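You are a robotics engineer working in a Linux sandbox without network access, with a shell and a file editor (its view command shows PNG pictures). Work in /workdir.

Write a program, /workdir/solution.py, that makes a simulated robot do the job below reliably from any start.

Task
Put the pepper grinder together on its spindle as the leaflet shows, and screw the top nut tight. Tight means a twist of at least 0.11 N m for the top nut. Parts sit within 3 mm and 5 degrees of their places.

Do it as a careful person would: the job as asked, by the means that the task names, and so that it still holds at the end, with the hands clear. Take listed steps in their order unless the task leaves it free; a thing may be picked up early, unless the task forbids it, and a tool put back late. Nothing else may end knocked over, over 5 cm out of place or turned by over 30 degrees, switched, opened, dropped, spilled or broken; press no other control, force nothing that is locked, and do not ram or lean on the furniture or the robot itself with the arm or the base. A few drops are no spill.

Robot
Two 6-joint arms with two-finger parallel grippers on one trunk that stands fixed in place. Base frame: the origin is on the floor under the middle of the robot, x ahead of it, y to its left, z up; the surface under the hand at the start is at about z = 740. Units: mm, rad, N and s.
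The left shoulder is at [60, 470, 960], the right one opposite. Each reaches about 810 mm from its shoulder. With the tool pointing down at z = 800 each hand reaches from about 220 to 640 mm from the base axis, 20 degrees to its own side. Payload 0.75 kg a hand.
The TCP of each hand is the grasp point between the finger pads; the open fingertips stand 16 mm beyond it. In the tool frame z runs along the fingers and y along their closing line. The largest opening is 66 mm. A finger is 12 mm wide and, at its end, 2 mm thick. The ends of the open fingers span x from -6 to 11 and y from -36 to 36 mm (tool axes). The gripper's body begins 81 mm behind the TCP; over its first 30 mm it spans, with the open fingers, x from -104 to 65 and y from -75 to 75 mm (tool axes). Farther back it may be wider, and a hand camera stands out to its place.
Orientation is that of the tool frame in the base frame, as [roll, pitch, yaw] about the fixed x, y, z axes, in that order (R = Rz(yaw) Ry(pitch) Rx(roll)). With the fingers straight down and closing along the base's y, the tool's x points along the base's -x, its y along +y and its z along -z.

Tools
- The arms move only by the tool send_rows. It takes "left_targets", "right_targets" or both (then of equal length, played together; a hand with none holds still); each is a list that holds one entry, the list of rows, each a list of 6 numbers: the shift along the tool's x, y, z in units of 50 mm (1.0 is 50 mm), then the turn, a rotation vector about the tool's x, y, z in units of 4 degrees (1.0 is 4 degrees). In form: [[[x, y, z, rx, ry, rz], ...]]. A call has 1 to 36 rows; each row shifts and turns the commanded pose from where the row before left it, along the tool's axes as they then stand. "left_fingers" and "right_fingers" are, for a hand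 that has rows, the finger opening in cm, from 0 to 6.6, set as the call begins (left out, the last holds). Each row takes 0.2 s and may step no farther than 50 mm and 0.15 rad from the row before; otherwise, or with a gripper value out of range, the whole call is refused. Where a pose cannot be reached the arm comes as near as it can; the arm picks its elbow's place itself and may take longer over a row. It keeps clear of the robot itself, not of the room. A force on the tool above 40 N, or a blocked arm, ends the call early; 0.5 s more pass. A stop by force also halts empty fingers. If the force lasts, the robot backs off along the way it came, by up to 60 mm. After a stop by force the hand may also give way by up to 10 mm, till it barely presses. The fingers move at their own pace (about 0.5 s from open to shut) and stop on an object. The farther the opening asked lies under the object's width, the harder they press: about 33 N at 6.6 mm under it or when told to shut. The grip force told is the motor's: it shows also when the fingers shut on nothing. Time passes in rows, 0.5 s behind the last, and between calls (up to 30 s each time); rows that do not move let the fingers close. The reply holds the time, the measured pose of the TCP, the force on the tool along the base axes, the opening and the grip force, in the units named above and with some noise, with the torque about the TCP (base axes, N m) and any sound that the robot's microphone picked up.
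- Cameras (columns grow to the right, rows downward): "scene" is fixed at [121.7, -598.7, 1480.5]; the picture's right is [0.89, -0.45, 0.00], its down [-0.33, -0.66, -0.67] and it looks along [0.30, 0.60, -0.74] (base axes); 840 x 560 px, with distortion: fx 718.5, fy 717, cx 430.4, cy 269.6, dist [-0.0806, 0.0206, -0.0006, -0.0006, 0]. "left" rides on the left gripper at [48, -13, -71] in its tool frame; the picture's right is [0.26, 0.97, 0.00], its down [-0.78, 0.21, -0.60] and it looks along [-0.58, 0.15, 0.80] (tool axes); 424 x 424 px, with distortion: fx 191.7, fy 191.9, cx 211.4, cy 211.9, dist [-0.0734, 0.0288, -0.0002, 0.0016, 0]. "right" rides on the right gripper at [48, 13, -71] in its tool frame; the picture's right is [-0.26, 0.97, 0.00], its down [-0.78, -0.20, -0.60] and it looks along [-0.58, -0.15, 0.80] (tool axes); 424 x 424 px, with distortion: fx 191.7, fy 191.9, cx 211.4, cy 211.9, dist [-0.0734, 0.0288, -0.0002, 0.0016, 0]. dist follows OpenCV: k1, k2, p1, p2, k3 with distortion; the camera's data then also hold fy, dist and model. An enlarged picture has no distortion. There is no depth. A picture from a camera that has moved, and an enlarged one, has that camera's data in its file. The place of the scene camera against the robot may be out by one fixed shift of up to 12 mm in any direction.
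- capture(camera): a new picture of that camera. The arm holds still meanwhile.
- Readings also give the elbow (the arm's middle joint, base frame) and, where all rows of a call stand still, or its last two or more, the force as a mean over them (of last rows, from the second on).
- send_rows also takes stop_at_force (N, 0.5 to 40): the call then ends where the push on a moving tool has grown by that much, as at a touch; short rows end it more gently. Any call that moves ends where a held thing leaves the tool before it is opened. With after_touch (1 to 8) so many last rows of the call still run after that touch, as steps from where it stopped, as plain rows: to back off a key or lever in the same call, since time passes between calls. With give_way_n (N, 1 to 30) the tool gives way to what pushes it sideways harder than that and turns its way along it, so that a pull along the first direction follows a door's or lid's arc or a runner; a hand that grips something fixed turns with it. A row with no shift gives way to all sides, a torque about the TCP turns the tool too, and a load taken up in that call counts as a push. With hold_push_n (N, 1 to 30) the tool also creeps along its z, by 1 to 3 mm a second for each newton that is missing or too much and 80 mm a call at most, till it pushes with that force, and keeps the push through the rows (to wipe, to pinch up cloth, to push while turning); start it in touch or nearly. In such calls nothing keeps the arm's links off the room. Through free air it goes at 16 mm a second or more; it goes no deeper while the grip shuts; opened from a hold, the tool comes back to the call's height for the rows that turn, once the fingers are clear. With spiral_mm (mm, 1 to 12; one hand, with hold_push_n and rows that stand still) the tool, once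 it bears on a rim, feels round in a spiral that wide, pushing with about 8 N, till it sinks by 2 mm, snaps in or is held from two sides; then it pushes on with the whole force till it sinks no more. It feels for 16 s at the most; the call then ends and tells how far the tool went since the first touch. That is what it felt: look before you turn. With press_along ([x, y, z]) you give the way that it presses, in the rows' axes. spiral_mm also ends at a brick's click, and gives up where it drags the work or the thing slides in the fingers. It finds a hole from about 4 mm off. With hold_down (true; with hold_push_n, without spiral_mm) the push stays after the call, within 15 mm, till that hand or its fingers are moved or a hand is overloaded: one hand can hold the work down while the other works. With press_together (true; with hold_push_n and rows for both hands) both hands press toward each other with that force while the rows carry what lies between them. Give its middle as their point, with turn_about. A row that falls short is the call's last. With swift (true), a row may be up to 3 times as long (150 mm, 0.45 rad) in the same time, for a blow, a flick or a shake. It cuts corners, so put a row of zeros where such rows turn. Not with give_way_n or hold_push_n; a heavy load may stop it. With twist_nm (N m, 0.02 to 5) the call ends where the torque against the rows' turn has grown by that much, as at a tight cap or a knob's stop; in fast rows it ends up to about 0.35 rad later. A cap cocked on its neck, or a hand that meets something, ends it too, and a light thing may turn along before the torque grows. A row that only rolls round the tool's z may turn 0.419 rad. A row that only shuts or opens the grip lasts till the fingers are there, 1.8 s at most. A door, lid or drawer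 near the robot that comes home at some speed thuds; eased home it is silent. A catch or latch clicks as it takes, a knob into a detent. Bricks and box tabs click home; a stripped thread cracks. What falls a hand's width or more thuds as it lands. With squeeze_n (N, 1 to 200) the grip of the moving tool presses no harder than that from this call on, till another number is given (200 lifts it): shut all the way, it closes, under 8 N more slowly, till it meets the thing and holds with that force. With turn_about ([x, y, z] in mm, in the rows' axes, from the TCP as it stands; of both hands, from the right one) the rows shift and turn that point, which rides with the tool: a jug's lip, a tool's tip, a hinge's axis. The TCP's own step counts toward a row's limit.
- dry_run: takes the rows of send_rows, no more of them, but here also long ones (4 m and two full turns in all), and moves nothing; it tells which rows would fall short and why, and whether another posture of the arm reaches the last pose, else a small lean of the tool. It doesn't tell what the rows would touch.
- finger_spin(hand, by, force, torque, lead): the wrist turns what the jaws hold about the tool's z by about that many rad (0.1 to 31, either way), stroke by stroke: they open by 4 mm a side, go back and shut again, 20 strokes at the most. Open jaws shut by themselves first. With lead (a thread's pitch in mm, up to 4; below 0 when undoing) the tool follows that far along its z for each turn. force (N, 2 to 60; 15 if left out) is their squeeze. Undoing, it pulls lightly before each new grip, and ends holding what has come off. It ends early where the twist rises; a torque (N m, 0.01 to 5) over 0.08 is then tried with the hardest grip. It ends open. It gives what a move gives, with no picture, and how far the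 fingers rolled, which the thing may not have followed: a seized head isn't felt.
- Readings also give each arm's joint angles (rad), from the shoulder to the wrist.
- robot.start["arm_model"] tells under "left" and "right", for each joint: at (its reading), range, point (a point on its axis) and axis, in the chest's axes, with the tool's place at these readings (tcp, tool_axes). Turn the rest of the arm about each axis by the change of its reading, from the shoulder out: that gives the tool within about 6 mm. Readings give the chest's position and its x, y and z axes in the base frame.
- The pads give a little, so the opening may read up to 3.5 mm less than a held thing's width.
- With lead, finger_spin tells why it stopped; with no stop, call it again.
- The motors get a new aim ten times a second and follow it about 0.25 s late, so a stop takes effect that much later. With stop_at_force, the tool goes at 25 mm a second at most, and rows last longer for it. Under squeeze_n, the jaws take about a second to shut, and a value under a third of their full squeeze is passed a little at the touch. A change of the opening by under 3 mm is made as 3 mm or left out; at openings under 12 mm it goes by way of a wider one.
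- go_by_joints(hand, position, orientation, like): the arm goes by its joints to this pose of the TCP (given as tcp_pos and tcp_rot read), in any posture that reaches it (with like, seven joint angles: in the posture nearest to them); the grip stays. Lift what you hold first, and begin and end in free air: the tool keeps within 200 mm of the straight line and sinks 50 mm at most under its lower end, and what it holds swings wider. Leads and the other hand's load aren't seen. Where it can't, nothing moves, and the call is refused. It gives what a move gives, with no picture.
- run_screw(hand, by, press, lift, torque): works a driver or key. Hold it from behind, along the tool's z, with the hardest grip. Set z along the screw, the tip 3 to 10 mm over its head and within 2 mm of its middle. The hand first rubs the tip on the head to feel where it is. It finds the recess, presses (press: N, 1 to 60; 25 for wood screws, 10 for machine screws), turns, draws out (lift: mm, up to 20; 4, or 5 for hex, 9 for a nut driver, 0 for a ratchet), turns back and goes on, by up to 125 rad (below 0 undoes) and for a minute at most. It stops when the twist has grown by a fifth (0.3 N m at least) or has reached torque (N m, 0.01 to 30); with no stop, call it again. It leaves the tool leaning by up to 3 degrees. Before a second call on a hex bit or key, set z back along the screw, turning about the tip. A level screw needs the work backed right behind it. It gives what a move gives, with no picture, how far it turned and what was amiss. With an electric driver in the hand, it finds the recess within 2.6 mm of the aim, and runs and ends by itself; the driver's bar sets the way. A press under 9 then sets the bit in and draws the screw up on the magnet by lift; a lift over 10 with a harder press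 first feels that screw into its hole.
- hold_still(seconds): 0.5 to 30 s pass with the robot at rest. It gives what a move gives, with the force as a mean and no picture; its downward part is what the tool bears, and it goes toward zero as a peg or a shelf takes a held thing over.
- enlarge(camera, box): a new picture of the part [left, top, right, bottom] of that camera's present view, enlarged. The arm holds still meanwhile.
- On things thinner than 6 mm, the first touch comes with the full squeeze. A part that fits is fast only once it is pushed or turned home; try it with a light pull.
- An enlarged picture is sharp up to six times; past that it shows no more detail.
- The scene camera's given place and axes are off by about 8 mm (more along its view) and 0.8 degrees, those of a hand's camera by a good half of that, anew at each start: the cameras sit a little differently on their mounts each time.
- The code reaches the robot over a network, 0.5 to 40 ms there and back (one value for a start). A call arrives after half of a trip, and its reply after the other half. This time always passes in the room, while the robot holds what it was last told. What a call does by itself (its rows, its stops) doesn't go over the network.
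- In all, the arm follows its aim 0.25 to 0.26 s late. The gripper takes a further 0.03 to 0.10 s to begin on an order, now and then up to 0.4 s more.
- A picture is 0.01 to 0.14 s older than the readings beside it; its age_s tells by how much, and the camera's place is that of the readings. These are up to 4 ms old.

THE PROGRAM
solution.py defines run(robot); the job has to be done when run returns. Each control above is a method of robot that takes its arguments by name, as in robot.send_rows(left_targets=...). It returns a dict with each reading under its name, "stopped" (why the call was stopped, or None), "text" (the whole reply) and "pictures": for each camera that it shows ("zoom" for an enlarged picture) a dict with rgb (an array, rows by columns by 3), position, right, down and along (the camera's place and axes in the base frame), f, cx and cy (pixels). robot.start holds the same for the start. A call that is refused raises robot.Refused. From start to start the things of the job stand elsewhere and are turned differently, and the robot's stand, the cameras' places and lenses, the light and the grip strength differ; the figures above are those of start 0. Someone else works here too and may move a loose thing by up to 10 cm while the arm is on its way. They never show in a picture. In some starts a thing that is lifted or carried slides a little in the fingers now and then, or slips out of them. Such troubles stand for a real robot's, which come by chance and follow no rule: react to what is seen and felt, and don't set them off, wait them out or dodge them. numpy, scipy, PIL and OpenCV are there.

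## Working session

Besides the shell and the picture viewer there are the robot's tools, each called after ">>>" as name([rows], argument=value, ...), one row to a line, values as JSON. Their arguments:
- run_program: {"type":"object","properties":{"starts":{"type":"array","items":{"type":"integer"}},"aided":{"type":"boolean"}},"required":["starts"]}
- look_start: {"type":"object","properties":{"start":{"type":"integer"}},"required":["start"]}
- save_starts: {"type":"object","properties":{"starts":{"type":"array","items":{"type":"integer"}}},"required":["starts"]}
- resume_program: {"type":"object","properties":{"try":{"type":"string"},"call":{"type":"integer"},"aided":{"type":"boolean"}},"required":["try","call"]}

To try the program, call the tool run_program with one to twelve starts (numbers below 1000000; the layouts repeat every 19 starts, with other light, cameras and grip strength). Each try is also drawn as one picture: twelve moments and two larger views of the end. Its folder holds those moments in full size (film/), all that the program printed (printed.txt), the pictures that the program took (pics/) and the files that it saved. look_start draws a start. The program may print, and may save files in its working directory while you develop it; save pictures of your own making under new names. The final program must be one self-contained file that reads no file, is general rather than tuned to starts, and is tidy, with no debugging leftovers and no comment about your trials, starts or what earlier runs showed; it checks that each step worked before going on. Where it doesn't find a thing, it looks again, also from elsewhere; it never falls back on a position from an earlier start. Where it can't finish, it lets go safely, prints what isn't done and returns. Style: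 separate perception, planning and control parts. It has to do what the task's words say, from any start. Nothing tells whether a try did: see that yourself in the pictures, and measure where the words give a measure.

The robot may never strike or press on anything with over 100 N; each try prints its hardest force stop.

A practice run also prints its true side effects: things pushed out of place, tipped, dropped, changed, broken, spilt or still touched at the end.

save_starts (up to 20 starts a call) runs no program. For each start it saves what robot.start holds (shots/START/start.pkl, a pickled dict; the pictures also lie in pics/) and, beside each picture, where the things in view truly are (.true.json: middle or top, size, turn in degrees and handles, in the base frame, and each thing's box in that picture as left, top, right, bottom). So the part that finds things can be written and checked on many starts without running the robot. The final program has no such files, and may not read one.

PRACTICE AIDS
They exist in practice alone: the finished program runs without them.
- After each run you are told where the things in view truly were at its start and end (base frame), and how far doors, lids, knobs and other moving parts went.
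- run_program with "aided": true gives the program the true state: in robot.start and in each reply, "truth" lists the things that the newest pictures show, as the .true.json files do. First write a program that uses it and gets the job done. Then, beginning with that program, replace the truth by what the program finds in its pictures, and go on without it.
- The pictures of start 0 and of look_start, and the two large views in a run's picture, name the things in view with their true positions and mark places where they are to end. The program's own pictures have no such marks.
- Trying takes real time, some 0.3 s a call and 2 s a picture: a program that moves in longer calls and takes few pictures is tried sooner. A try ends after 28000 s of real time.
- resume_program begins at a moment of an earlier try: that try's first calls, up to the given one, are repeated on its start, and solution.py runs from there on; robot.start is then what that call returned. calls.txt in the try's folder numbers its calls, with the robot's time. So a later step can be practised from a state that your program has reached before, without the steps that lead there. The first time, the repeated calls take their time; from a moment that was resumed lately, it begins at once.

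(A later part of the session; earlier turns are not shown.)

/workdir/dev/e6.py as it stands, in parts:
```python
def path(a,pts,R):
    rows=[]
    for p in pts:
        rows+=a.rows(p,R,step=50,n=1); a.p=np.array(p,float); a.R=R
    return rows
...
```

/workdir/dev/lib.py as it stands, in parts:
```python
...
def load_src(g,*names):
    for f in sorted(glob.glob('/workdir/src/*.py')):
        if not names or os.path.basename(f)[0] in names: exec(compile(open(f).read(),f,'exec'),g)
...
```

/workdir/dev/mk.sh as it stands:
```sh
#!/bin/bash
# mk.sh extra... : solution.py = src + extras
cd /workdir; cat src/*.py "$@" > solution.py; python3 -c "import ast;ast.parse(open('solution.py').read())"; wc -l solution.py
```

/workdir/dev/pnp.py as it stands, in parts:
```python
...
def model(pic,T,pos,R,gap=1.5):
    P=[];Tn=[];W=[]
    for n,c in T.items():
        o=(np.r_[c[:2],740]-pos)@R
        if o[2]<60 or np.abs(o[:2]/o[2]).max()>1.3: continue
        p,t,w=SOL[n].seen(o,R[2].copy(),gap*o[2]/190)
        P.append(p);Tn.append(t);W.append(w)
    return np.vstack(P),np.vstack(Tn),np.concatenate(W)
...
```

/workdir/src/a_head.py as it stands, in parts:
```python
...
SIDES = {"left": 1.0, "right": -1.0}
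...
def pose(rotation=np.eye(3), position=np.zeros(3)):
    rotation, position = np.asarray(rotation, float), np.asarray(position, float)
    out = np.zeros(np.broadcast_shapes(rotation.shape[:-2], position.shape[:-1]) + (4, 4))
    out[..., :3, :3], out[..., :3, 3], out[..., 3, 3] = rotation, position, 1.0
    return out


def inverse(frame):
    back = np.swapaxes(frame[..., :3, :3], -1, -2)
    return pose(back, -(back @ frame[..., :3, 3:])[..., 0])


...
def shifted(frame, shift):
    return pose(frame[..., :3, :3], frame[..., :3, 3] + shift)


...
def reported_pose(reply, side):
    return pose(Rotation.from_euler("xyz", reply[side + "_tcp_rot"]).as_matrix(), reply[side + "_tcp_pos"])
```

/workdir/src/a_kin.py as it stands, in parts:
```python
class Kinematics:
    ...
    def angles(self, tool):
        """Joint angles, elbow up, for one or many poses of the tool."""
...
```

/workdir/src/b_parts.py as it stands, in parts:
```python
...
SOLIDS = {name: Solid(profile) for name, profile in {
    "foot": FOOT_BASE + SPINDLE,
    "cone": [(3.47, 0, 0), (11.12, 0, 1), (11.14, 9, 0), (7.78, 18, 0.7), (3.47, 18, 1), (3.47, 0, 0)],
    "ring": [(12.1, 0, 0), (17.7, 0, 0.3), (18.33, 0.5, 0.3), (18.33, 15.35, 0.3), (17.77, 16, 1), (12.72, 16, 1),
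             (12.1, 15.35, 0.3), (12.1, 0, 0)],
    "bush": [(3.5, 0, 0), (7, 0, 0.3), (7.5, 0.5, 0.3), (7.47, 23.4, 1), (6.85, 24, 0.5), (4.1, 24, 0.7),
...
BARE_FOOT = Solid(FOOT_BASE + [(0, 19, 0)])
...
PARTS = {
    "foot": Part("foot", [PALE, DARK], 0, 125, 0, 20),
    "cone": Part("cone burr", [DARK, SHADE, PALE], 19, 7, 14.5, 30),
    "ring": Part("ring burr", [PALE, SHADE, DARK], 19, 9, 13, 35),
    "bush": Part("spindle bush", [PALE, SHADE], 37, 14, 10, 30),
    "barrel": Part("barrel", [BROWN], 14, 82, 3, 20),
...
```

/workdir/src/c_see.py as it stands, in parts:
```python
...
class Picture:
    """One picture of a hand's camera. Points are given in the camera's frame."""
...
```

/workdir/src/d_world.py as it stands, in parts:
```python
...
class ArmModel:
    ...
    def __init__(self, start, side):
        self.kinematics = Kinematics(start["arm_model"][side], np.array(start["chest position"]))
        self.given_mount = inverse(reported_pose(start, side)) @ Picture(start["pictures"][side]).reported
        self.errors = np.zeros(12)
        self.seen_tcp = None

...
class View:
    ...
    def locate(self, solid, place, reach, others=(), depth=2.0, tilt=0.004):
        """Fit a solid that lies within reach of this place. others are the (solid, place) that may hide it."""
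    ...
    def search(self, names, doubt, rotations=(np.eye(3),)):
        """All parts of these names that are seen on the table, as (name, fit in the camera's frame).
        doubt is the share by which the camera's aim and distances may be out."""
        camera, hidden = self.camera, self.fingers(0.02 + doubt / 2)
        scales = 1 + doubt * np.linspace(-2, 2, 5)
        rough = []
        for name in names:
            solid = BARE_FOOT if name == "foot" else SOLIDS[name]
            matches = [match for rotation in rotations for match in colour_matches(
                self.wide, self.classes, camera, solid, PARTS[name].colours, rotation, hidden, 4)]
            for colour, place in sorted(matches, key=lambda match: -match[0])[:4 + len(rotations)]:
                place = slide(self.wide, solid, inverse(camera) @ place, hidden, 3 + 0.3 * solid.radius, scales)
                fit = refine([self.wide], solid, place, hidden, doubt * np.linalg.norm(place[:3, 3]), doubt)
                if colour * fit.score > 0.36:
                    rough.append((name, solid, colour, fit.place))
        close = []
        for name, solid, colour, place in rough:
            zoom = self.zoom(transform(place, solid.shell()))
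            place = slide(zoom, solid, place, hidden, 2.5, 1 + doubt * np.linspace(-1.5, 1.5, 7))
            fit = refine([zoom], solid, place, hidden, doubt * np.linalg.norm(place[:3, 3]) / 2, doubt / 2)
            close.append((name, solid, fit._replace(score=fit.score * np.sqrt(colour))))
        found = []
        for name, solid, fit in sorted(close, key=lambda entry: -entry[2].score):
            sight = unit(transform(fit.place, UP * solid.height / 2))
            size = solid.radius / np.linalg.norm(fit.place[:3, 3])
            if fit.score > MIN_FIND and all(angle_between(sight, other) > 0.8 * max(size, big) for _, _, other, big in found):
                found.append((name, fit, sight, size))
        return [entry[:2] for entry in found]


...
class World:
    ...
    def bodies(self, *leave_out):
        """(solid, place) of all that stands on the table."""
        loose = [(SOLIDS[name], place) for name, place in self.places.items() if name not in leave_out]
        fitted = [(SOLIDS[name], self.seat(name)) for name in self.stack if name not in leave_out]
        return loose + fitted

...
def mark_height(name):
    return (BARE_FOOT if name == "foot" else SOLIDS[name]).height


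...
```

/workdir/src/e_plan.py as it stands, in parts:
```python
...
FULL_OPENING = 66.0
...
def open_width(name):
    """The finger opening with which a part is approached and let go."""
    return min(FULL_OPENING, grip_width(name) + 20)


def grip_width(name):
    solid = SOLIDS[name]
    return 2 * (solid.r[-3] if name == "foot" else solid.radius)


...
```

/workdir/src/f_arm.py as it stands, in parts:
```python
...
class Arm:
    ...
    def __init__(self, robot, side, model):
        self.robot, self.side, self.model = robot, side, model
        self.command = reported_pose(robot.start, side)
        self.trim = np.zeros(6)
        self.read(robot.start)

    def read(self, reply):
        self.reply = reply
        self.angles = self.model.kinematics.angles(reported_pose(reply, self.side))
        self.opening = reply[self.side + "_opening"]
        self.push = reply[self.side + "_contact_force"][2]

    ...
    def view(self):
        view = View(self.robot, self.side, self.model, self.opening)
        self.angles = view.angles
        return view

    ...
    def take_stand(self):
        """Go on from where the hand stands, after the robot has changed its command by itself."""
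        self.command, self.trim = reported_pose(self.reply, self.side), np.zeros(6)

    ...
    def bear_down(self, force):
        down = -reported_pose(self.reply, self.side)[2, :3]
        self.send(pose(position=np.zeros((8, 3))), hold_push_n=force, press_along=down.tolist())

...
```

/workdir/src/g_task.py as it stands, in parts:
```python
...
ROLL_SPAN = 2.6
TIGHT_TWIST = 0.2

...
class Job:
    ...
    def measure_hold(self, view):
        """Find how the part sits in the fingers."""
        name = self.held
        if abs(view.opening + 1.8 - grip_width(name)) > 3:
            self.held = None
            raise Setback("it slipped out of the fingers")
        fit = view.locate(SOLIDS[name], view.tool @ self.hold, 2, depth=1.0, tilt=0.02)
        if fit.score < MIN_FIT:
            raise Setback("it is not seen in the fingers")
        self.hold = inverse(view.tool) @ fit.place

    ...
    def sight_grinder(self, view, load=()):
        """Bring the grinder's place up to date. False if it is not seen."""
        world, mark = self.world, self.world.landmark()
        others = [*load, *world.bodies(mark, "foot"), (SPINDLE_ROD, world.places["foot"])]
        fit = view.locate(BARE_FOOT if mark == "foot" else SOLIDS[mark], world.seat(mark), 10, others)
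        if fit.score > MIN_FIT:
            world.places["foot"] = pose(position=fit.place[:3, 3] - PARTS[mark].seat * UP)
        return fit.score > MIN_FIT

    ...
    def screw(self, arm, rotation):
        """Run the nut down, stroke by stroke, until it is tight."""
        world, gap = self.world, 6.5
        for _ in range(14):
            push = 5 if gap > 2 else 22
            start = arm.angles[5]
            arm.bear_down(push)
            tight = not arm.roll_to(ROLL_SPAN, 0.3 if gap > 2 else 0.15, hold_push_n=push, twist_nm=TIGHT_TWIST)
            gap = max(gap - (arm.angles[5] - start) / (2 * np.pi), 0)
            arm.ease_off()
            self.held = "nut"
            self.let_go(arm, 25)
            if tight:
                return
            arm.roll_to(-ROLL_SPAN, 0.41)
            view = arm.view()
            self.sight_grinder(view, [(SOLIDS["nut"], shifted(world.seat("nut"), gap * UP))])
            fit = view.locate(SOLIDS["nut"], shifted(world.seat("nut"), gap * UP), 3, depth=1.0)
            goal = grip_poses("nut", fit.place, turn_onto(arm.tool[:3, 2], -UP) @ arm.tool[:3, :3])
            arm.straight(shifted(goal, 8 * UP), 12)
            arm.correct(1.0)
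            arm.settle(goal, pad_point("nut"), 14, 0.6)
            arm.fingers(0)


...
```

```bash
cd /workdir && python3 - <<'EOF'
import re
def sub(path, a, b, n=1):
    s=open(path).read(); assert s.count(a)>=1,(path,a); 
    if n==1: assert s.count(a)==1,(path,a,s.count(a))
    open(path,'w').write(s.replace(a,b))
sub('src/d_world.py','''        self.given_mount = inverse(reported_pose(start, side)) @ Picture(start["pictures"][side]).reported
''','''        reading, camera = reported_pose(start, side), Picture(start["pictures"][side]).reported
        self.given_mount = pose((inverse(reading) @ camera)[:3, :3], [48.05, -12.7 * SIDES[side], -70.9])
        self.reading_offset = (camera @ inverse(self.given_mount) - reading)[:3, 3]
''')
sub('src/f_arm.py','''        self.command = reported_pose(robot.start, side)
        self.trim = np.zeros(6)
        self.read(robot.start)
''','''        self.read(robot.start)
        self.command, self.trim = self.reading, np.zeros(6)
''')
sub('src/f_arm.py','''        self.angles = self.model.kinematics.angles(reported_pose(reply, self.side))
''','''        self.reading = shifted(reported_pose(reply, self.side), self.model.reading_offset)
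        self.angles = self.model.kinematics.angles(self.reading)
''')
sub('src/f_arm.py','self.command, self.trim = reported_pose(self.reply, self.side), np.zeros(6)','self.command, self.trim = self.reading, np.zeros(6)')
sub('src/f_arm.py','down = -reported_pose(self.reply, self.side)[2, :3]','down = -self.reading[2, :3]')
sub('src/e_plan.py','''    return min(FULL_OPENING, grip_width(name) + 20)


def grip_width(name):
    solid = SOLIDS[name]
    return 2 * (solid.r[-3] if name == "foot" else solid.radius)
''','''    return min(FULL_OPENING, grip_width(name) + 20)


def grip_width(name):
    solid = SOLIDS[name]
    return 2 * solid.r[np.abs(solid.z - PARTS[name].grip) < 30].max()
''')
sub('src/g_task.py','''        fit = view.locate(SOLIDS[name], view.tool @ self.hold, 2, depth=1.0, tilt=0.02)
''','''        fit = view.locate(shape(name), view.tool @ self.hold, 2, depth=1.0, tilt=0.02)
''')
sub('src/g_task.py','''        solid = BARE_FOOT if name == "foot" else SOLIDS[name]
        fit = view.locate(solid, world.places[name], 8, world.bodies(name))''','''        fit = view.locate(shape(name), world.places[name], 8, world.bodies(name))''')
sub('src/g_task.py','view.locate(BARE_FOOT if mark == "foot" else SOLIDS[mark], ','view.locate(shape(mark), ')
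sub('src/d_world.py','solid = BARE_FOOT if name == "foot" else SOLIDS[name]','solid = shape(name)',2)
sub('src/d_world.py','return (BARE_FOOT if name == "foot" else SOLIDS[name]).height','return shape(name).height')
open('src/b_parts.py','a').write('''

def shape(name):
    """The solid by which a part is found in pictures."""
    return BARE_FOOT if name == "foot" else SOLIDS[name]
''')
s=open('src/g_task.py').read()
s=s.replace('''            push = 5 if gap > 2 else 22
''','''            push = 6
''').replace('TIGHT_TWIST = 0.2','TIGHT_TWIST = 0.16').replace('for _ in range(14):','for _ in range(10):')
open('src/g_task.py','w').write(s)
EOF
python3 - <<'EOF'
import sys; sys.path.insert(0,'/workdir/dev')
from lib import *
load_src(globals())
print({n:grip_width(n) for n in PARTS})
EOF
cd /workdir; sed -n '/SNAP screw/,$p' runs/020_start11/out.txt | grep -v "settle rows\|let_go rows" | cut -c1-230 | head -90; cat runs/020_start11/printed.txt | head; grep -n "measure_hold\|PICKED" runs/020_start4/out.txt | head; python3 dev/showfit.py 020_start4 a 149w 152w
```

```text
{'foot': np.float64(5.96), 'cone': np.float64(22.28), 'ring': np.float64(36.66), 'bush': np.float64(15.0), 'barrel': np.float64(52.0), 'guide': np.float64(48.84), 'head': np.float64(52.0), 'collar': np.float64(19.9), 'nut': np.float64(20.8)}
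534 SNAP screw
535     BEAR (5,) {} q5 0.01 [339.09   3.52 922.55] F [5.7, -11.2, 9.7] T [0.09, 0.14, 0.03] op 19.4 27.0
536     ROLL (2.6, 0.3) {'hold_push_n': 5, 'twist_nm': 0.2} q5 2.59 [340.21   3.23 921.49] F [5.4, -8.4, 12.0] T [0.13, 0.13, 0.02] op 19.4 26.9
537       l ease_off rows 2 [339.91   4.02 921.68] miss [-0.31  0.79 -2.81] [ 0.3  0.2 -0.2] F [-6. 11.  1.] op 19.4
540     ROLL (-2.6, 0.41) {} q5 -2.58 [338.44   6.   935.15] F [-6.1, 10.4, -4.6] T [-0.21, -0.17, -0.01] op 40.3 0.0
542     locate screw head 0.57 [337.96   4.13 873.77] d [-0.12  1.14  0.77] tilt 0.0
542       true ('foot', 338, 8, 823, 86, 0) ('nut', 338, 8, 912, 91, 0)
543     locate screw nut 0.69 [338.58   4.08 912.83] d [ 0.63 -0.05 -1.03] tilt 0.0
544       l screw rows 2 [337.86   4.79 930.4 ] miss [-0.73  0.71 -1.42] [ 0.4 -0.1 -0. ] F [ 2. -3.  5.] op 40.3
552       l screw rows 2 [339.     4.58 922.68] miss [ 0.42  0.5  -1.15] [0.1 0.  0. ] F [-1.  2.  0.] op 20.0
553     BEAR (5,) {} q5 -2.58 [339.83   3.79 922.85] F [8.1, -13.1, 9.3] T [0.2, 0.21, -0.05] op 20.0 26.9
554     ROLL (2.6, 0.3) {'hold_push_n': 5, 'twist_nm': 0.2} q5 2.60 [339.74   3.3  921.19] F [-1.2, 2.6, 5.6] T [-0.24, -0.1, 0.03] op 20.0 27.0
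555       l ease_off rows 1 [339.64   3.41 921.18] miss [-0.1   0.1  -1.51] [ 0.  -0.  -0.3] F [-4.  8.  4.] op 20.0
558     ROLL (-2.6, 0.41) {} q5 -2.59 [338.38   4.97 935.27] F [7.6, -13.2, 3.4] T [0.22, 0.19, 0.03] op 40.9 0.1
560     locate screw head 0.57 [338.56   4.21 873.78] d [0.61 0.09 0.02] tilt 0.1
560       true ('foot', 339, 7, 823, 84, 0) ('nut', 339, 7, 912, 154, 0)
561     locate screw nut 0.74 [339.12   3.95 912.19] d [ 0.58 -0.27 -0.85] tilt 0.1
562       l screw rows 2 [337.97   5.77 927.24] miss [-1.14  1.82 -3.95] [ 0.5  0.3 -0.3] F [-6. 11. -1.] op 40.9
567       l screw rows 2 [339.11   3.77 922.61] miss [-0.   -0.18 -0.58] [ 0.   0.3 -0. ] F [ 5. -9.  6.] op 19.4
568     BEAR (5,) {} q5 -2.59 [340.24   3.58 922.45] F [4.7, -8.0, 7.5] T [-0.02, 0.02, -0.03] op 19.4 26.8
569     ROLL (2.6, 0.3) {'hold_push_n': 5, 'twist_nm': 0.2} q5 2.60 [341.27   2.49 920.69] F [0.9, -0.8, 12.2] T [-0.03, 0.13, 0.05] op 19.1 27.0
570       l ease_off rows 2 [340.65   3.49 920.57] miss [-0.61  0.99 -3.17] [ 0.3  0.2 -0.3] F [-5. 10.  5.] op 19.1
571       l ease_off rows 1 [340.55   3.59 920.57] miss [-0.71  1.09 -4.67] [ 0.3  0.2 -0.3] F [-3.  7.  6.] op 19.1
572       l ease_off rows 1 [340.55   3.69 920.57] miss [-0.71  1.19 -6.17] [ 0.3  0.2 -0.3] F [0. 2. 4.] op 19.1
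573       l ease_off rows 1 [339.83   4.28 920.64] miss [-1.43  1.79 -7.61] [ 0.6  0.3 -0.4] F [-8. 13.  0.] op 19.1
576     ROLL (-2.6, 0.41) {} q5 -2.60 [339.6    4.77 939.57] F [3.3, -7.2, 1.2] T [-0.02, 0.06, 0.0] op 41.2 0.1
578     locate screw head 0.58 [339.83   3.11 873.52] d [ 1.29 -1.11 -0.26] tilt 0.1
578       true ('foot', 339, 7, 823, 84, 0) ('nut', 339, 7, 911, -140, 0)
579     locate screw nut 0.69 [339.59   3.68 910.92] d [-0.23  0.57 -1.04] tilt 0.1
580       l screw rows 2 [339.39   4.97 930.26] miss [-0.19  1.3   0.34] [0.2 0.1 0.3] F [ 3. -4.  4.] op 41.2
589       l screw rows 2 [340.33   3.48 923.12] miss [ 0.31 -0.03 -0.2 ] [-0.2  0.2  0.1] F [ 10. -19.   3.] op 20.0
590     BEAR (5,) {} q5 -2.60 [340.95   2.59 923.48] F [7.4, -13.3, 9.1] T [0.31, 0.23, 0.02] op 20.0 27.2
591     ROLL (2.6, 0.3) {'hold_push_n': 5, 'twist_nm': 0.2} q5 2.60 [341.88   3.29 921.51] F [-3.6, 6.8, 7.5] T [-0.04, 0.12, 0.05] op 19.7 27.7
592       l ease_off rows 1 [341.88   3.29 921.51] miss [ 0.    0.   -1.88] [0. 0. 0.] F [-7. 12.  3.] op 19.7
595     ROLL (-2.6, 0.41) {} q5 -2.59 [340.73   3.47 937.96] F [-0.1, 0.8, 0.6] T [0.06, 0.02, -0.02] op 40.9 0.1
597     locate screw head 0.55 [340.38   2.88 873.88] d [ 0.57 -0.23  0.36] tilt 0.1
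597       true ('foot', 340, 7, 823, 81, 0) ('nut', 340, 7, 910, -80, 0)
598     locate screw nut 0.74 [341.03   3.22 910.63] d [ 0.67  0.34 -0.86] tilt 0.1
599       l screw rows 2 [341.33   3.18 928.4 ] miss [ 0.3  -0.04 -1.23] [0.  0.2 0.1] F [ 1. -2.  5.] op 40.9
601       l screw rows 2 [341.73   2.9  920.56] miss [ 0.7  -0.33 -1.07] [ 0.  -0.1 -0.2] F [ 1. -4.  7.] op 19.7
602     BEAR (5,) {} q5 -2.59 [342.03   2.5  920.77] F [7.6, -12.2, 10.2] T [0.15, 0.27, 0.02] op 19.7 27.4
603     ROLL (2.6, 0.3) {'hold_push_n': 5, 'twist_nm': 0.2} q5 2.60 [342.65   2.31 918.1 ] F [-2.6, 3.7, 6.5] T [-0.34, -0.17, -0.04] op 19.1 26.8
604       l ease_off rows 1 [342.35   2.71 917.98] miss [-0.31  0.4  -1.74] [ 0.2  0.  -0.1] F [-7. 13.  4.] op 19.1
607     ROLL (-2.6, 0.41) {} q5 -2.59 [340.5    3.98 932.21] F [-5.9, 10.8, -3.2] T [-0.16, -0.08, 0.0] op 41.2 0.0
609     locate screw head 0.57 [341.02   2.96 874.05] d [0.66 0.08 0.17] tilt 0.1
609       true ('foot', 341, 7, 823, 81, 0) ('nut', 341, 7, 909, -9, 0)
610     locate screw nut 0.71 [341.52   3.34 909.87] d [ 0.52  0.38 -0.97] tilt 0.1
611       l screw rows 2 [340.81   3.98 923.82] miss [-0.71  0.65 -5.05] [0.6 0.3 0.1] F [ 2. -4.  5.] op 41.2
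618       l screw rows 2 [341.97   2.78 919.25] miss [ 0.44 -0.56 -1.62] [-0.3  0.2 -0.1] F [ 11. -19.   1.] op 19.7
619     BEAR (5,) {} q5 -2.59 [342.7    1.79 919.33] F [7.5, -13.2, 9.9] T [0.19, 0.1, 0.05] op 19.4 26.8
620     ROLL (2.6, 0.3) {'hold_push_n': 5, 'twist_nm': 0.2} q5 2.59 [345.34   2.01 917.44] F [1.1, -1.7, 8.1] T [0.23, 0.14, 0.05] op 19.1 27.5
621       l ease_off rows 2 [345.24   2.2  917.44] miss [-0.1   0.2  -2.02] [ 0.   0.  -0.1] F [-5.  9.  3.] op 19.1
624     ROLL (-2.6, 0.41) {} q5 -2.59 [344.17   3.97 932.44] F [0.2, -0.1, -1.2] T [-0.17, 0.0, -0.04] op 41.2 0.1
626     locate screw head 0.57 [343.93   1.54 873.42] d [ 2.92 -1.42 -0.63] tilt 0.1
626       true ('foot', 344, 6, 823, 74, 0) ('nut', 344, 6, 908, 46, 0)
627     locate screw nut 0.70 [344.24   2.05 908.83] d [ 0.33  0.5  -0.55] tilt 0.1
628       l screw rows 2 [343.54   4.68 922.19] miss [-0.7   2.63 -5.64] [ 0.8  0.3 -0.2] F [-8. 16. -3.] op 41.2
635       l screw rows 2 [344.47   1.8  920.07] miss [ 0.23 -0.25  0.24] [ 0.  -0.   0.1] F [-0.  0.  2.] op 20.0
636     BEAR (22,) {} q5 -2.59 [346.47  -2.25 911.35] F [2.7, -4.4, 19.7] T [0.23, 0.28, 0.0] op 20.0 26.8
637    STOPPED send_rows stopped in row 7 (left hand): the torque grew by the amount asked; the commanded pose is now the measured one
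637     ROLL (2.6, 0.15) {'hold_push_n': 22, 'twist_nm': 0.2} q5 -1.73 [344.35  -8.11 904.75] F [-0.2, 1.4, -0.9] T [-0.31, -0.03, -0.07] op 18.0 26.8
640       l go rows 14 [ 277.06  450.67 1045.94] miss [-2.94  0.67 -4.06] [-1.2  0.5  0.3] F [ 8. -1. -4.] op 41.2
35:149     locate measure_hold foot 0.33 [405.11 -84.64 839.47] d [ 0.88  0.51 -0.51] tilt 0.2
37:149 PICKED foot right tilt 20 yaw 50 grip at [ 1.35 -0.48  0.11] axis [-0.34 -0.   -0.94] ([407.0, -86.0, 824.0], 0)
39:152     locate measure_hold foot 0.28 [325.9   41.81 860.84] d [-0.73 -1.01  0.08] tilt 1.0Traceback (most recent call last):
  File "/workdir/dev/showfit.py", line 24, in <module>
    if f['call']==int(c) and (not n or n.rstrip('w') in (f['name'],'')):
                  ~~~^^^
ValueError: invalid literal for int() with base 10: '149w'
```

View /workdir/view/a.png

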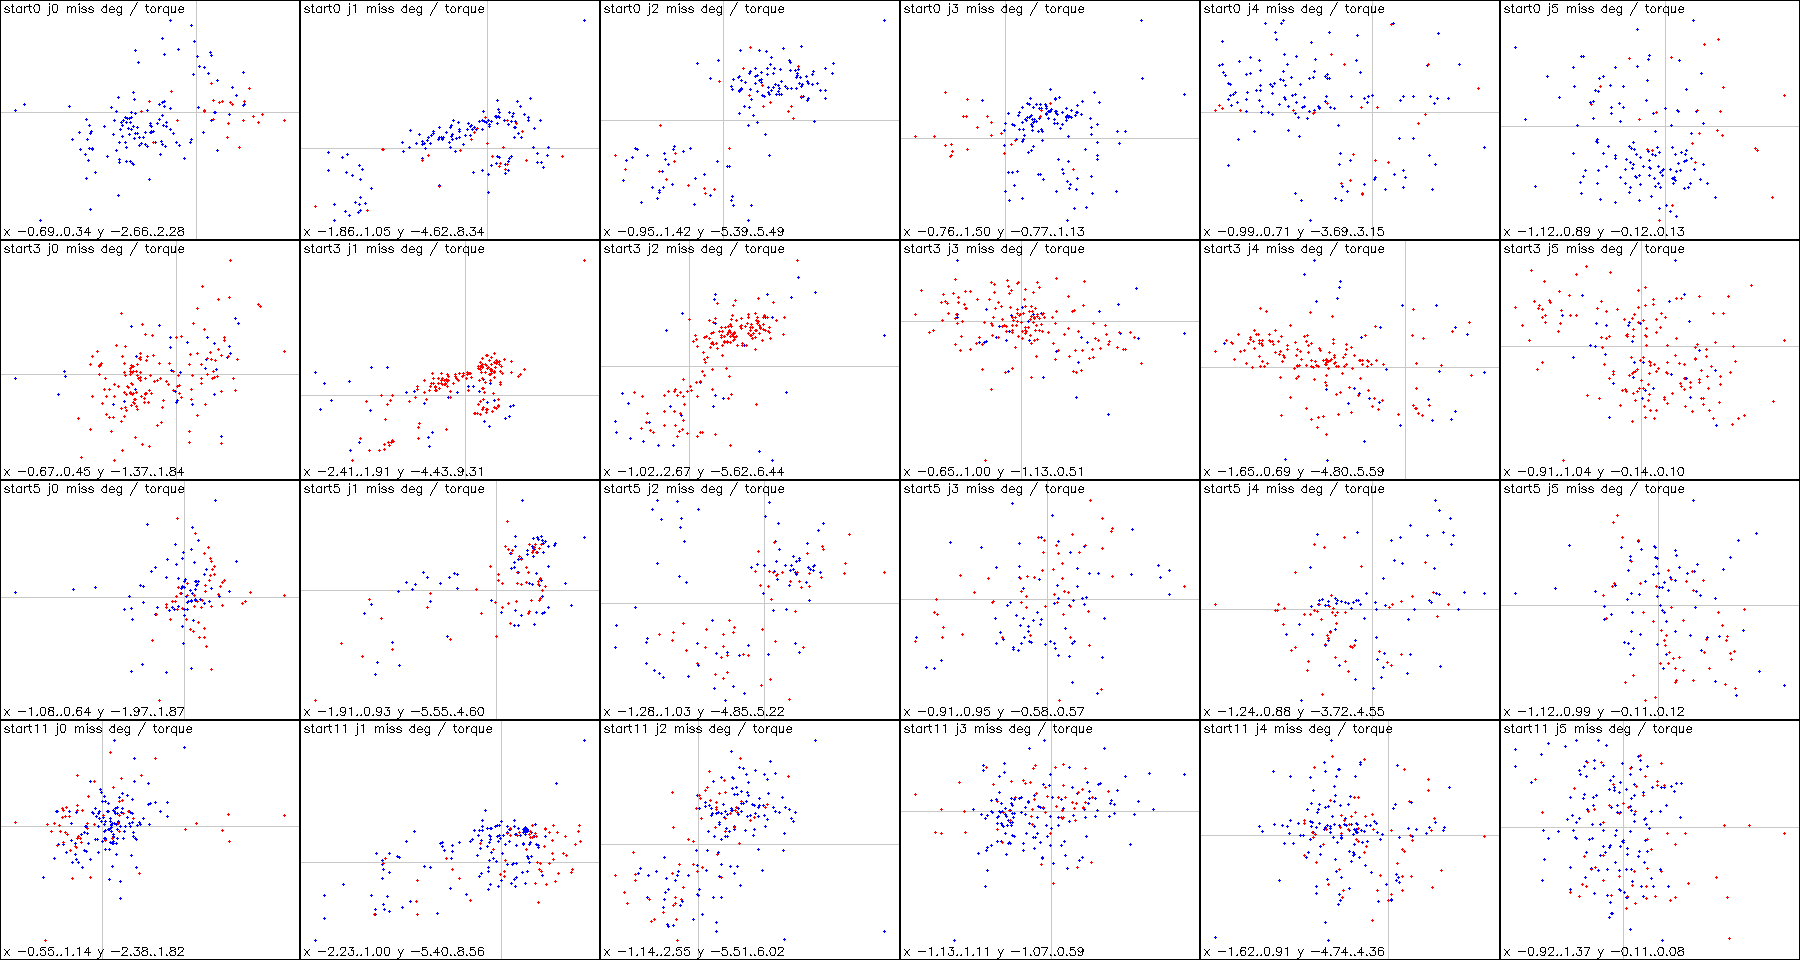

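```bash
cd /workdir && python3 dev/showfit.py 020_start4 a 149:w 152:w; sed -n 25,42p runs/020_start4/out.txt | cut -c1-200
```

```text
140 survey {'ring': array([521.,   4.]), 'foot': array([411., -78.]), 'guide': array([ 420., -224.]), 'collar': array([385.,  -2.]), 'head': array([481., 194.]), 'nut': array([420.,  42.]), 'cone': ar
140 left [-1.73  0.55 -0.07  5.63 -0.26  0.28] [-1.15  1.41  0.38]
140 right [ 0.55  0.53 -1.06 -1.4   2.02  4.49] [-0.17  3.17  7.8 ]
140 SNAP foot
141       r go rows 14 [408.61 -77.42 907.3 ] miss [-3.23 -1.16  1.61] [-0.2  0.4  0.2] F [-9. -9.  0.] op 26.0
143     locate look_at base 0.72 [410.29 -78.52 750.52] d [-0.35 -0.82  1.02] tilt 0.2
144       r pick rows 3 [413.41 -73.65 878.93] miss [2.4  3.42 4.23] [ 0.6 -0.3  0. ] F [1. 1. 4.] op 26.0
145       r settle rows 5 [411.5  -76.77 866.81] miss [0.49 0.3  0.11] [ 0.2 -0.1  0.1] F [1. 1. 4.] op 26.0
146       r pick rows 2 [411.23 -76.97 866.12] miss [ 0.22  0.1  -0.58] [ 0.  -0.2  0.1] F [-2. -1.  5.] op 5.3
147       r pick rows 5 [407.34 -81.66 881.73] miss [ -3.68  -4.59 -19.97] [-1.7  1.2  0.1] F [ 1.  2. -7.] op 6.5
149     locate measure_hold foot 0.33 [405.11 -84.64 839.47] d [ 0.88  0.51 -0.51] tilt 0.2
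149     hold [ 1.35 -0.48  0.11] [-19.88  -0.19]
149 PICKED foot right tilt 20 yaw 50 grip at [ 1.35 -0.48  0.11] axis [-0.34 -0.   -0.94] ([407.0, -86.0, 824.0], 0)
150       r go rows 12 [327.58  45.17 903.24] miss [-0.78 -0.26  2.67] [-0.1  0.3  0.2] F [1. 2. 3.] op 5.3
152     locate measure_hold foot 0.28 [325.9   41.81 860.84] d [-0.73 -1.01  0.08] tilt 1.0
152 PRINT foot: it is not seen in the fingers
152 PRINT Not done: held
```

View /workdir/view/a.png

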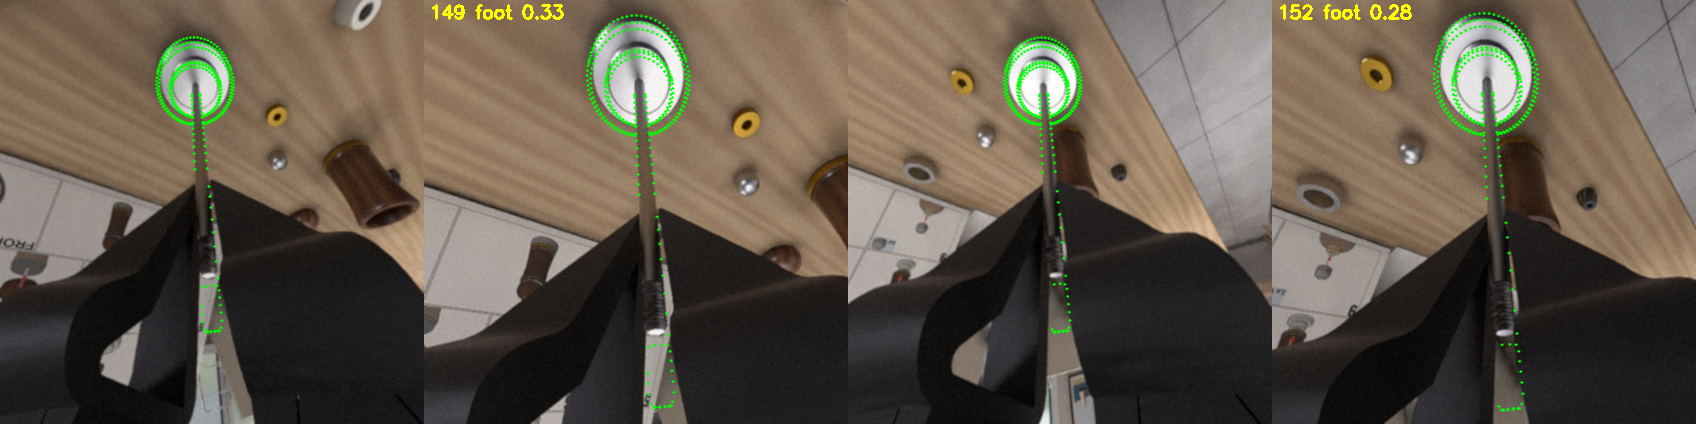

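```bash
cd /workdir && dev/mk.sh dev/dbg.py
```

```text
1541 solution.py
```

>>> run_program(starts=[0,1,3,11], aided=true)

```text
start 0: the program ran to its end; ended at 479 s after 508 calls; force stops 0; side effects: pm nut is still touched; picture: runs/021_start0/film.png
truly, at the start (base frame, mm): pepper grinder foot middle [365.0, -232.0, 823.0], turned 71.0 degrees; cone burr middle [375.0, 82.0, 749.0], turned -31.0 degrees; ring burr middle [383.0, 151.0, 748.0], turned 47.0 degrees; spindle bush middle [439.0, 180.0, 752.0], turned -103.0 degrees; pepper grinder barrel middle [354.0, -19.0, 787.0], turned 121.0 degrees; spindle guide middle [459.0, -281.0, 747.0], turned -118.0 degrees; pepper grinder head middle [455.0, -135.0, 756.0], turned -163.0 degrees; brass collar middle [534.0, 24.0, 744.0], turned -46.0 degrees; top nut middle [462.0, -17.0, 750.0], turned 127.0 degrees; leaflet middle [674.0, -165.0, 873.0], turned -90.0 degrees
truly, at the end (base frame, mm): pepper grinder foot middle [418.0, 37.0, 823.0], turned 54.0 degrees; pepper grinder barrel middle [417.0, 36.0, 801.0], turned 86.0 degrees; spindle guide middle [418.0, 37.0, 849.0], turned -127.0 degrees; pepper grinder head middle [418.0, 37.0, 873.0], turned -175.0 degrees; brass collar middle [418.0, 37.0, 893.0], turned -55.0 degrees; top nut middle [336.0, 78.0, 771.0], turned 77.0 degrees; leaflet middle [666.0, 260.0, 873.0], turned 90.0 degrees; leaflet middle [674.0, -165.0, 873.0], turned -90.0 degrees
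Not done: the spindle's tip cannot be looked at

start 1: the program ran to its end; ended at 658 s after 629 calls; force stops 0; side effects: pm nut is still touched; picture: runs/021_start1/film.png
truly, at the start (base frame, mm): pepper grinder foot middle [432.0, -123.0, 823.0], turned 78.0 degrees; cone burr middle [454.0, 38.0, 749.0], turned -13.0 degrees; ring burr middle [349.0, 104.0, 748.0], turned 73.0 degrees; spindle bush middle [338.0, 22.0, 752.0], turned 64.0 degrees; pepper grinder barrel middle [424.0, 141.0, 787.0], turned 17.0 degrees; spindle guide middle [276.0, -190.0, 747.0], turned -118.0 degrees; pepper grinder head middle [367.0, 280.0, 756.0], turned -107.0 degrees; brass collar middle [475.0, -243.0, 744.0], turned 159.0 degrees; top nut middle [382.0, -19.0, 750.0], turned 21.0 degrees; leaflet middle [624.0, -65.0, 873.0], turned -90.0 degrees; fountain tower middle [790.0, -85.0, 824.0], turned 90.0 degrees; fountain auger middle [785.0, 10.0, 829.0], turned 90.0 degrees; leaflet middle [616.0, 360.0, 873.0], turned 90.0 degrees
truly, at the end (base frame, mm): pepper grinder foot middle [263.0, -449.0, 952.0], turned -10.0 degrees; pepper grinder barrel middle [262.0, -449.0, 930.0], turned -103.0 degrees; spindle guide middle [263.0, -449.0, 978.0], turned 83.0 degrees; pepper grinder head middle [264.0, -449.0, 1001.0], turned -176.0 degrees; brass collar middle [265.0, -449.0, 1021.0], turned 139.0 degrees; top nut middle [266.0, -448.0, 1035.0], turned -94.0 degrees; leaflet middle [616.0, 360.0, 873.0], turned 90.0 degrees

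start 3: the program ran to its end; ended at 706 s after 667 calls; force stops 0; side effects: pm nut is still touched; picture: runs/021_start3/film.png
truly, at the start (base frame, mm): pepper grinder foot middle [451.0, -107.0, 823.0], turned 143.0 degrees; cone burr middle [337.0, -277.0, 749.0], turned -127.0 degrees; ring burr middle [452.0, 137.0, 748.0], turned -158.0 degrees; spindle bush middle [345.0, -21.0, 752.0], turned -116.0 degrees; pepper grinder barrel middle [332.0, 124.0, 787.0], turned -81.0 degrees; spindle guide middle [342.0, -117.0, 747.0], turned 50.0 degrees; pepper grinder head middle [408.0, 24.0, 756.0], turned 157.0 degrees; brass collar middle [479.0, -4.0, 744.0], turned 5.0 degrees; top nut middle [428.0, -315.0, 750.0], turned -94.0 degrees; leaflet middle [674.0, -115.0, 873.0], turned -90.0 degrees; leaflet middle [666.0, 310.0, 873.0], turned 90.0 degrees
truly, at the end (base frame, mm): pepper grinder foot middle [268.0, -450.0, 949.0], turned 87.0 degrees; pepper grinder barrel middle [268.0, -450.0, 927.0], turned 176.0 degrees; spindle guide middle [269.0, -451.0, 975.0], turned 32.0 degrees; pepper grinder head middle [269.0, -451.0, 999.0], turned 108.0 degrees; brass collar middle [270.0, -451.0, 1019.0], turned -54.0 degrees; top nut middle [271.0, -451.0, 1033.0], turned -138.0 degrees

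start 11: the program ran to its end; ended at 221 s after 264 calls; force stops 0; side effects: none; picture: runs/021_start11/film.png
truly, at the start (base frame, mm): pepper grinder foot middle [429.0, 18.0, 823.0], turned 94.0 degrees; cone burr middle [354.0, 116.0, 749.0], turned -3.0 degrees; ring burr middle [331.0, -205.0, 748.0], turned -64.0 degrees; spindle bush middle [438.0, 168.0, 752.0], turned 38.0 degrees; pepper grinder barrel middle [416.0, 239.0, 787.0], turned 176.0 degrees; spindle guide middle [453.0, -69.0, 747.0], turned -119.0 degrees; pepper grinder head middle [524.0, 306.0, 756.0], turned 79.0 degrees; brass collar middle [489.0, 154.0, 744.0], turned -25.0 degrees; top nut middle [461.0, 93.0, 750.0], turned -100.0 degrees; leaflet middle [674.0, -15.0, 873.0], turned -90.0 degrees; leaflet middle [666.0, 410.0, 873.0], turned 90.0 degrees
truly, at the end (base frame, mm): pepper grinder foot middle [340.0, -1.0, 823.0], turned 86.0 degrees; cone burr middle [340.0, 0.0, 768.0], turned 7.0 degrees; ring burr middle [339.0, 0.0, 767.0], turned -25.0 degrees; spindle bush middle [364.0, 202.0, 752.0], turned 38.0 degrees; pepper grinder barrel middle [416.0, 239.0, 787.0], turned 176.0 degrees; spindle guide middle [453.0, -69.0, 747.0], turned -119.0 degrees; pepper grinder head middle [524.0, 306.0, 756.0], turned 79.0 degrees; brass collar middle [489.0, 154.0, 744.0], turned -25.0 degrees; leaflet middle [674.0, -15.0, 873.0], turned -90.0 degrees; leaflet middle [666.0, 410.0, 873.0], turned 90.0 degrees
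spindle bush: it is not where it was
spindle bush: it is not where it was
spindle bush: it is not where it was
spindle bush: it is not where it was
spindle bush: it is not where it was
spindle bush: it is not where it was
Not done: the spindle bush could not be put in its place
```

```bash
cd /workdir; for s in 1 3; do echo == $s; sed -n '/SNAP screw/,$p' runs/021_start$s/out.txt | grep -v "settle rows\|ease_off rows\|screw rows" | cut -c1-200 | tail -32; done; echo; tail -12 runs/021_start0/out.txt | cut -c1-200
```

```text
== 1
563     ROLL (2.6, 0.15) {'hold_push_n': 6, 'twist_nm': 0.16} q5 2.59 [285.69 -42.31 916.49] F [-2.0, -5.7, 9.7] T [-0.05, -0.22, 0.08] op 19.6 33.0
567       r let_go rows 2 [284.4  -42.81 915.96] miss [-0.51  0.21 -0.4 ] [0. 0. 0.] F [-2. -4.  1.] op 40.5
568       r let_go rows 2 [282.74 -46.29 926.  ] miss [ -2.17  -3.28 -15.36] [-1.8  0.9 -0.2] F [ 0. -1. -7.] op 40.5
569     ROLL (-2.6, 0.41) {} q5 -2.59 [282.93 -44.78 929.82] F [1.0, 2.1, -2.3] T [-0.1, 0.12, 0.0] op 40.5 0.0
571     locate screw head 0.65 [285.05 -42.25 873.98] d [0.04 0.61 0.08] tilt 0.0
571       true ('foot', 278, -41, 823, 78, 0) ('nut', 278, -41, 908, -99, 0)
572     locate screw nut 0.71 [284.82 -42.35 907.76] d [-0.23 -0.11 -1.37] tilt 0.1
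581     BEAR (6,) {} q5 -2.59 [285.21 -41.63 918.75] F [1.5, 3.7, 9.6] T [-0.32, 0.0, -0.01] op 19.8 32.7
582     ROLL (2.6, 0.15) {'hold_push_n': 6, 'twist_nm': 0.16} q5 2.59 [285.95 -40.11 916.5 ] F [0.4, 1.0, 9.4] T [-0.01, -0.09, 0.17] op 19.1 32.8
585       r let_go rows 2 [285.58 -41.53 915.55] miss [-0.18 -0.91 -0.93] [-0.3  0.2 -0.2] F [-2. -2.  1.] op 41.2
586       r let_go rows 2 [283.42 -44.61 926.29] miss [ -2.35  -3.99 -15.19] [-1.9  1.  -0.3] F [-1. -2. -6.] op 41.2
587     ROLL (-2.6, 0.41) {} q5 -2.59 [284.12 -44.41 928.91] F [0.7, -0.1, -3.9] T [0.21, 0.06, -0.05] op 41.2 0.0
589     locate screw head 0.60 [285.59 -39.97 873.8 ] d [ 0.55  2.28 -0.19] tilt 0.0
589       true ('foot', 279, -39, 823, 34, 0) ('nut', 279, -39, 907, -22, 0)
590     locate screw nut 0.68 [285.36 -39.88 906.96] d [-0.23  0.09 -1.15] tilt 0.1
594     BEAR (6,) {} q5 -2.58 [286.17 -38.99 917.56] F [3.1, 5.6, 9.7] T [-0.29, 0.18, 0.01] op 19.8 33.2
595     ROLL (2.6, 0.15) {'hold_push_n': 6, 'twist_nm': 0.16} q5 2.58 [285.1  -36.47 914.8 ] F [1.9, 3.1, 12.7] T [-0.32, 0.03, 0.23] op 19.8 32.7
598       r let_go rows 2 [284.32 -37.68 914.06] miss [-0.59 -0.8  -0.82] [-0.3  0.1 -0.8] F [1. 2. 3.] op 40.7
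599       r let_go rows 2 [282.76 -40.96 925.3 ] miss [ -2.15  -4.09 -14.58] [-1.9  1.  -0.9] F [-1. -2. -5.] op 40.7
600     ROLL (-2.6, 0.41) {} q5 -2.58 [283.26 -39.86 928.32] F [-0.8, -0.9, -2.7] T [0.25, -0.04, 0.0] op 40.7 0.0
602     locate screw head 0.61 [284.97 -36.37 873.81] d [-0.62  3.59  0.02] tilt 0.0
602       true ('foot', 278, -36, 823, 116, 0) ('nut', 278, -36, 907, 54, 0)
603     locate screw nut 0.68 [284.69 -36.4  907.  ] d [-0.28 -0.03 -0.81] tilt 0.1
614     BEAR (6,) {} q5 -2.58 [285.41 -36.07 914.67] F [-1.7, -1.9, 7.8] T [-0.03, -0.1, -0.04] op 18.6 32.8
615     ROLL (2.6, 0.15) {'hold_push_n': 6, 'twist_nm': 0.16} q5 2.59 [286.57 -35.27 912.11] F [3.2, 4.2, 12.4] T [-0.26, 0.0, 0.23] op 18.4 32.9
618       r let_go rows 2 [286.7  -37.3  909.75] miss [ 0.33 -1.93 -2.35] [-0.5  0.3 -0.5] F [-1. -2.  2.] op 40.5
619       r let_go rows 2 [284.84 -40.58 920.09] miss [ -1.53  -5.21 -17.02] [-2.1  1.1 -0.7] F [ 0. -1. -5.] op 40.5
620     ROLL (-2.6, 0.41) {} q5 -2.58 [285.04 -39.47 923.51] F [1.7, 1.4, -2.8] T [-0.2, 0.13, 0.02] op 40.5 0.0
622     locate screw head 0.57 [286.44 -34.03 873.85] d [1.48 2.34 0.04] tilt 0.0
622       true ('foot', 280, -33, 823, -160, 0) ('nut', 280, -33, 907, 117, 0)
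623     locate screw nut 0.66 [286.35 -34.42 907.13] d [-0.09 -0.39 -0.72] tilt 0.0
629       r go rows 34 [ 273.54 -449.01 1045.  ] miss [-6.46  0.99 -5.  ] [-0.4  1.9 -0.2] F [ 3.  1. -8.] op 20.0
== 3
603     ROLL (2.6, 0.15) {'hold_push_n': 6, 'twist_nm': 0.16} q5 2.60 [446.9  -74.49 913.75] F [-10.7, -10.0, 3.5] T [0.12, -0.35, 0.03] op 19.4 33.2
604       r let_go rows 2 [445.89 -75.26 910.55] miss [-1.01 -0.77 -3.2 ] [-0.2  0.3 -0.1] F [2. 1. 4.] op 40.3
605       r let_go rows 2 [445.31 -76.16 927.11] miss [ -1.58  -1.68 -11.63] [-0.7  0.8 -0.2] F [-10. -10.  -3.] op 40.3
606     ROLL (-2.6, 0.41) {} q5 -2.59 [446.43 -75.01 931.93] F [0.9, 1.9, 3.4] T [-0.14, 0.25, -0.03] op 40.3 0.0
608     locate screw head 0.57 [446.7  -74.53 873.84] d [0.54 0.13 0.27] tilt 0.0
608       true ('foot', 441, -76, 823, 134, 0) ('nut', 441, -76, 908, 154, 0)
609     locate screw nut 0.68 [446.61 -74.14 907.88] d [-0.09  0.39 -1.1 ] tilt 0.1
618     BEAR (6,) {} q5 -2.58 [447.19 -73.12 917.43] F [5.4, 6.5, 7.3] T [-0.06, 0.19, -0.01] op 19.8 32.5
619     ROLL (2.6, 0.15) {'hold_push_n': 6, 'twist_nm': 0.16} q5 2.59 [446.76 -70.54 914.12] F [-8.8, -10.1, 6.2] T [0.31, -0.15, 0.18] op 18.4 33.0
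622       r let_go rows 2 [445.94 -72.11 908.87] miss [-0.83 -1.56 -5.25] [-0.6  0.6 -0.7] F [-2. -4.  1.] op 40.3
623       r let_go rows 2 [444.53 -73.28 925.83] miss [ -2.23  -2.74 -13.28] [-1.3  1.3 -0.7] F [-8. -8. -4.] op 40.3
624     ROLL (-2.6, 0.41) {} q5 -2.58 [446.35 -72.93 930.73] F [1.9, 3.2, 1.1] T [-0.06, 0.13, -0.04] op 40.3 0.0
626     locate screw head 0.53 [446.52 -71.44 873.25] d [-0.18  3.09 -0.59] tilt 0.1
626       true ('foot', 441, -73, 823, 94, 0) ('nut', 441, -73, 907, -126, 0)
627     locate screw nut 0.68 [446.73 -71.26 907.6 ] d [0.23 0.17 0.03] tilt 0.1
636     BEAR (6,) {} q5 -2.58 [447.83 -70.15 918.98] F [0.1, -2.0, 6.2] T [-0.05, -0.05, 0.01] op 19.8 33.3
637     ROLL (2.6, 0.15) {'hold_push_n': 6, 'twist_nm': 0.16} q5 2.59 [447.79 -68.47 912.73] F [7.8, 9.4, 13.6] T [-0.19, 0.36, 0.22] op 18.4 33.1
640       r let_go rows 2 [446.56 -69.83 910.41] miss [-0.92 -1.17 -2.32] [-0.4  0.4 -0.8] F [-3. -4.  1.] op 40.3
641       r let_go rows 2 [445.47 -70.83 928.05] miss [-2.02 -2.17 -9.67] [-1.   1.  -0.8] F [-10. -10.  -4.] op 40.3
642     ROLL (-2.6, 0.41) {} q5 -2.58 [446.17 -70.65 931.55] F [1.5, 0.4, 2.6] T [-0.24, 0.14, -0.01] op 40.3 0.1
644     locate screw head 0.53 [448.1  -69.09 873.38] d [1.59 2.34 0.13] tilt 0.1
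644       true ('foot', 442, -70, 823, -171, 0) ('nut', 442, -70, 907, -35, 0)
645     locate screw nut 0.69 [447.65 -68.93 907.17] d [-0.44  0.14 -0.2 ] tilt 0.1
652     BEAR (6,) {} q5 -2.59 [448.66 -67.79 918.47] F [7.1, 8.3, 8.4] T [-0.13, 0.27, -0.06] op 19.8 32.6
653     ROLL (2.6, 0.15) {'hold_push_n': 6, 'twist_nm': 0.16} q5 2.60 [448.91 -66.61 912.5 ] F [-1.8, -2.1, 8.4] T [0.0, 0.08, 0.17] op 18.4 32.9
656       r let_go rows 2 [448.19 -67.38 909.38] miss [-0.71 -0.77 -3.11] [-0.3  0.3 -0.7] F [1. 2. 5.] op 40.3
657       r let_go rows 2 [446.8  -68.78 925.04] miss [ -2.09  -2.17 -12.45] [-0.9  0.9 -0.8] F [-8. -9. -4.] op 40.3
658     ROLL (-2.6, 0.41) {} q5 -2.58 [447.93 -67.72 930.67] F [-0.8, -0.7, 1.2] T [-0.04, 0.08, 0.01] op 40.3 0.0
660     locate screw head 0.51 [449.07 -66.4  873.3 ] d [ 0.98  2.67 -0.07] tilt 0.1
660       true ('foot', 443, -68, 823, -79, 0) ('nut', 443, -68, 907, 55, 0)
661     locate screw nut 0.70 [448.71 -66.73 907.35] d [-0.34 -0.33  0.05] tilt 0.1
667       r go rows 32 [ 274.9  -447.33 1043.56] miss [-5.1   2.67 -6.44] [ 0.1  1.3 -0.4] F [ 7.  3. -3.] op 19.8

498       r go rows 16 [ 279.77 -449.13 1044.91] miss [-0.23  0.87 -5.09] [0.6 0.7 0.1] F [ 2.  1. -5.] op 40.9
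499       l go rows 27 [340.1   72.39 808.25] miss [-0.01 -0.84  0.14] [-0.5  0.1  0.6] F [-8. 10.  2.] op 39.5
501     locate look_at nut 0.54 [340.44  73.22 750.44] d [0.34 0.   0.33] tilt 0.1
502       l pick rows 4 [341.11  70.63 771.52] miss [ 0.67 -2.59  2.08] [-0.2 -0.1 -0.2] F [-4.  5.  4.] op 39.5
503       l settle rows 5 [340.32  71.54 762.28] miss [-0.12 -1.69  0.85] [-0.2  0.  -0.6] F [-1.  2.  4.] op 39.5
504       l settle rows 5 [340.65  72.82 761.9 ] miss [ 0.2  -0.41  0.46] [-0.  -0.1 -0.1] F [ 2. -2.  4.] op 39.5
505       l pick rows 2 [340.45  73.32 761.  ] miss [ 0.01  0.1  -0.44] [ 0.1 -0.   0.3] F [-1.  1.  6.] op 19.1
506       l pick rows 5 [337.94  76.9  781.95] miss [ -2.51   3.67 -14.49] [1.1 0.7 0.2] F [  8. -10.  -8.] op 19.1
508     locate measure_hold nut 0.61 [337.35  77.12 771.34] d [-0.44 -0.33 -0.2 ] tilt 0.2
508     hold [-0.53  0.25 12.76] [-0.06  0.08]
508 PICKED nut left tilt 0 yaw -170 grip at [-0.53  0.25 12.76] axis [-0.  0. -1.] ([336.0, 78.0, 771.0], 1)
508 PRINT Not done: the spindle's tip cannot be looked at
```

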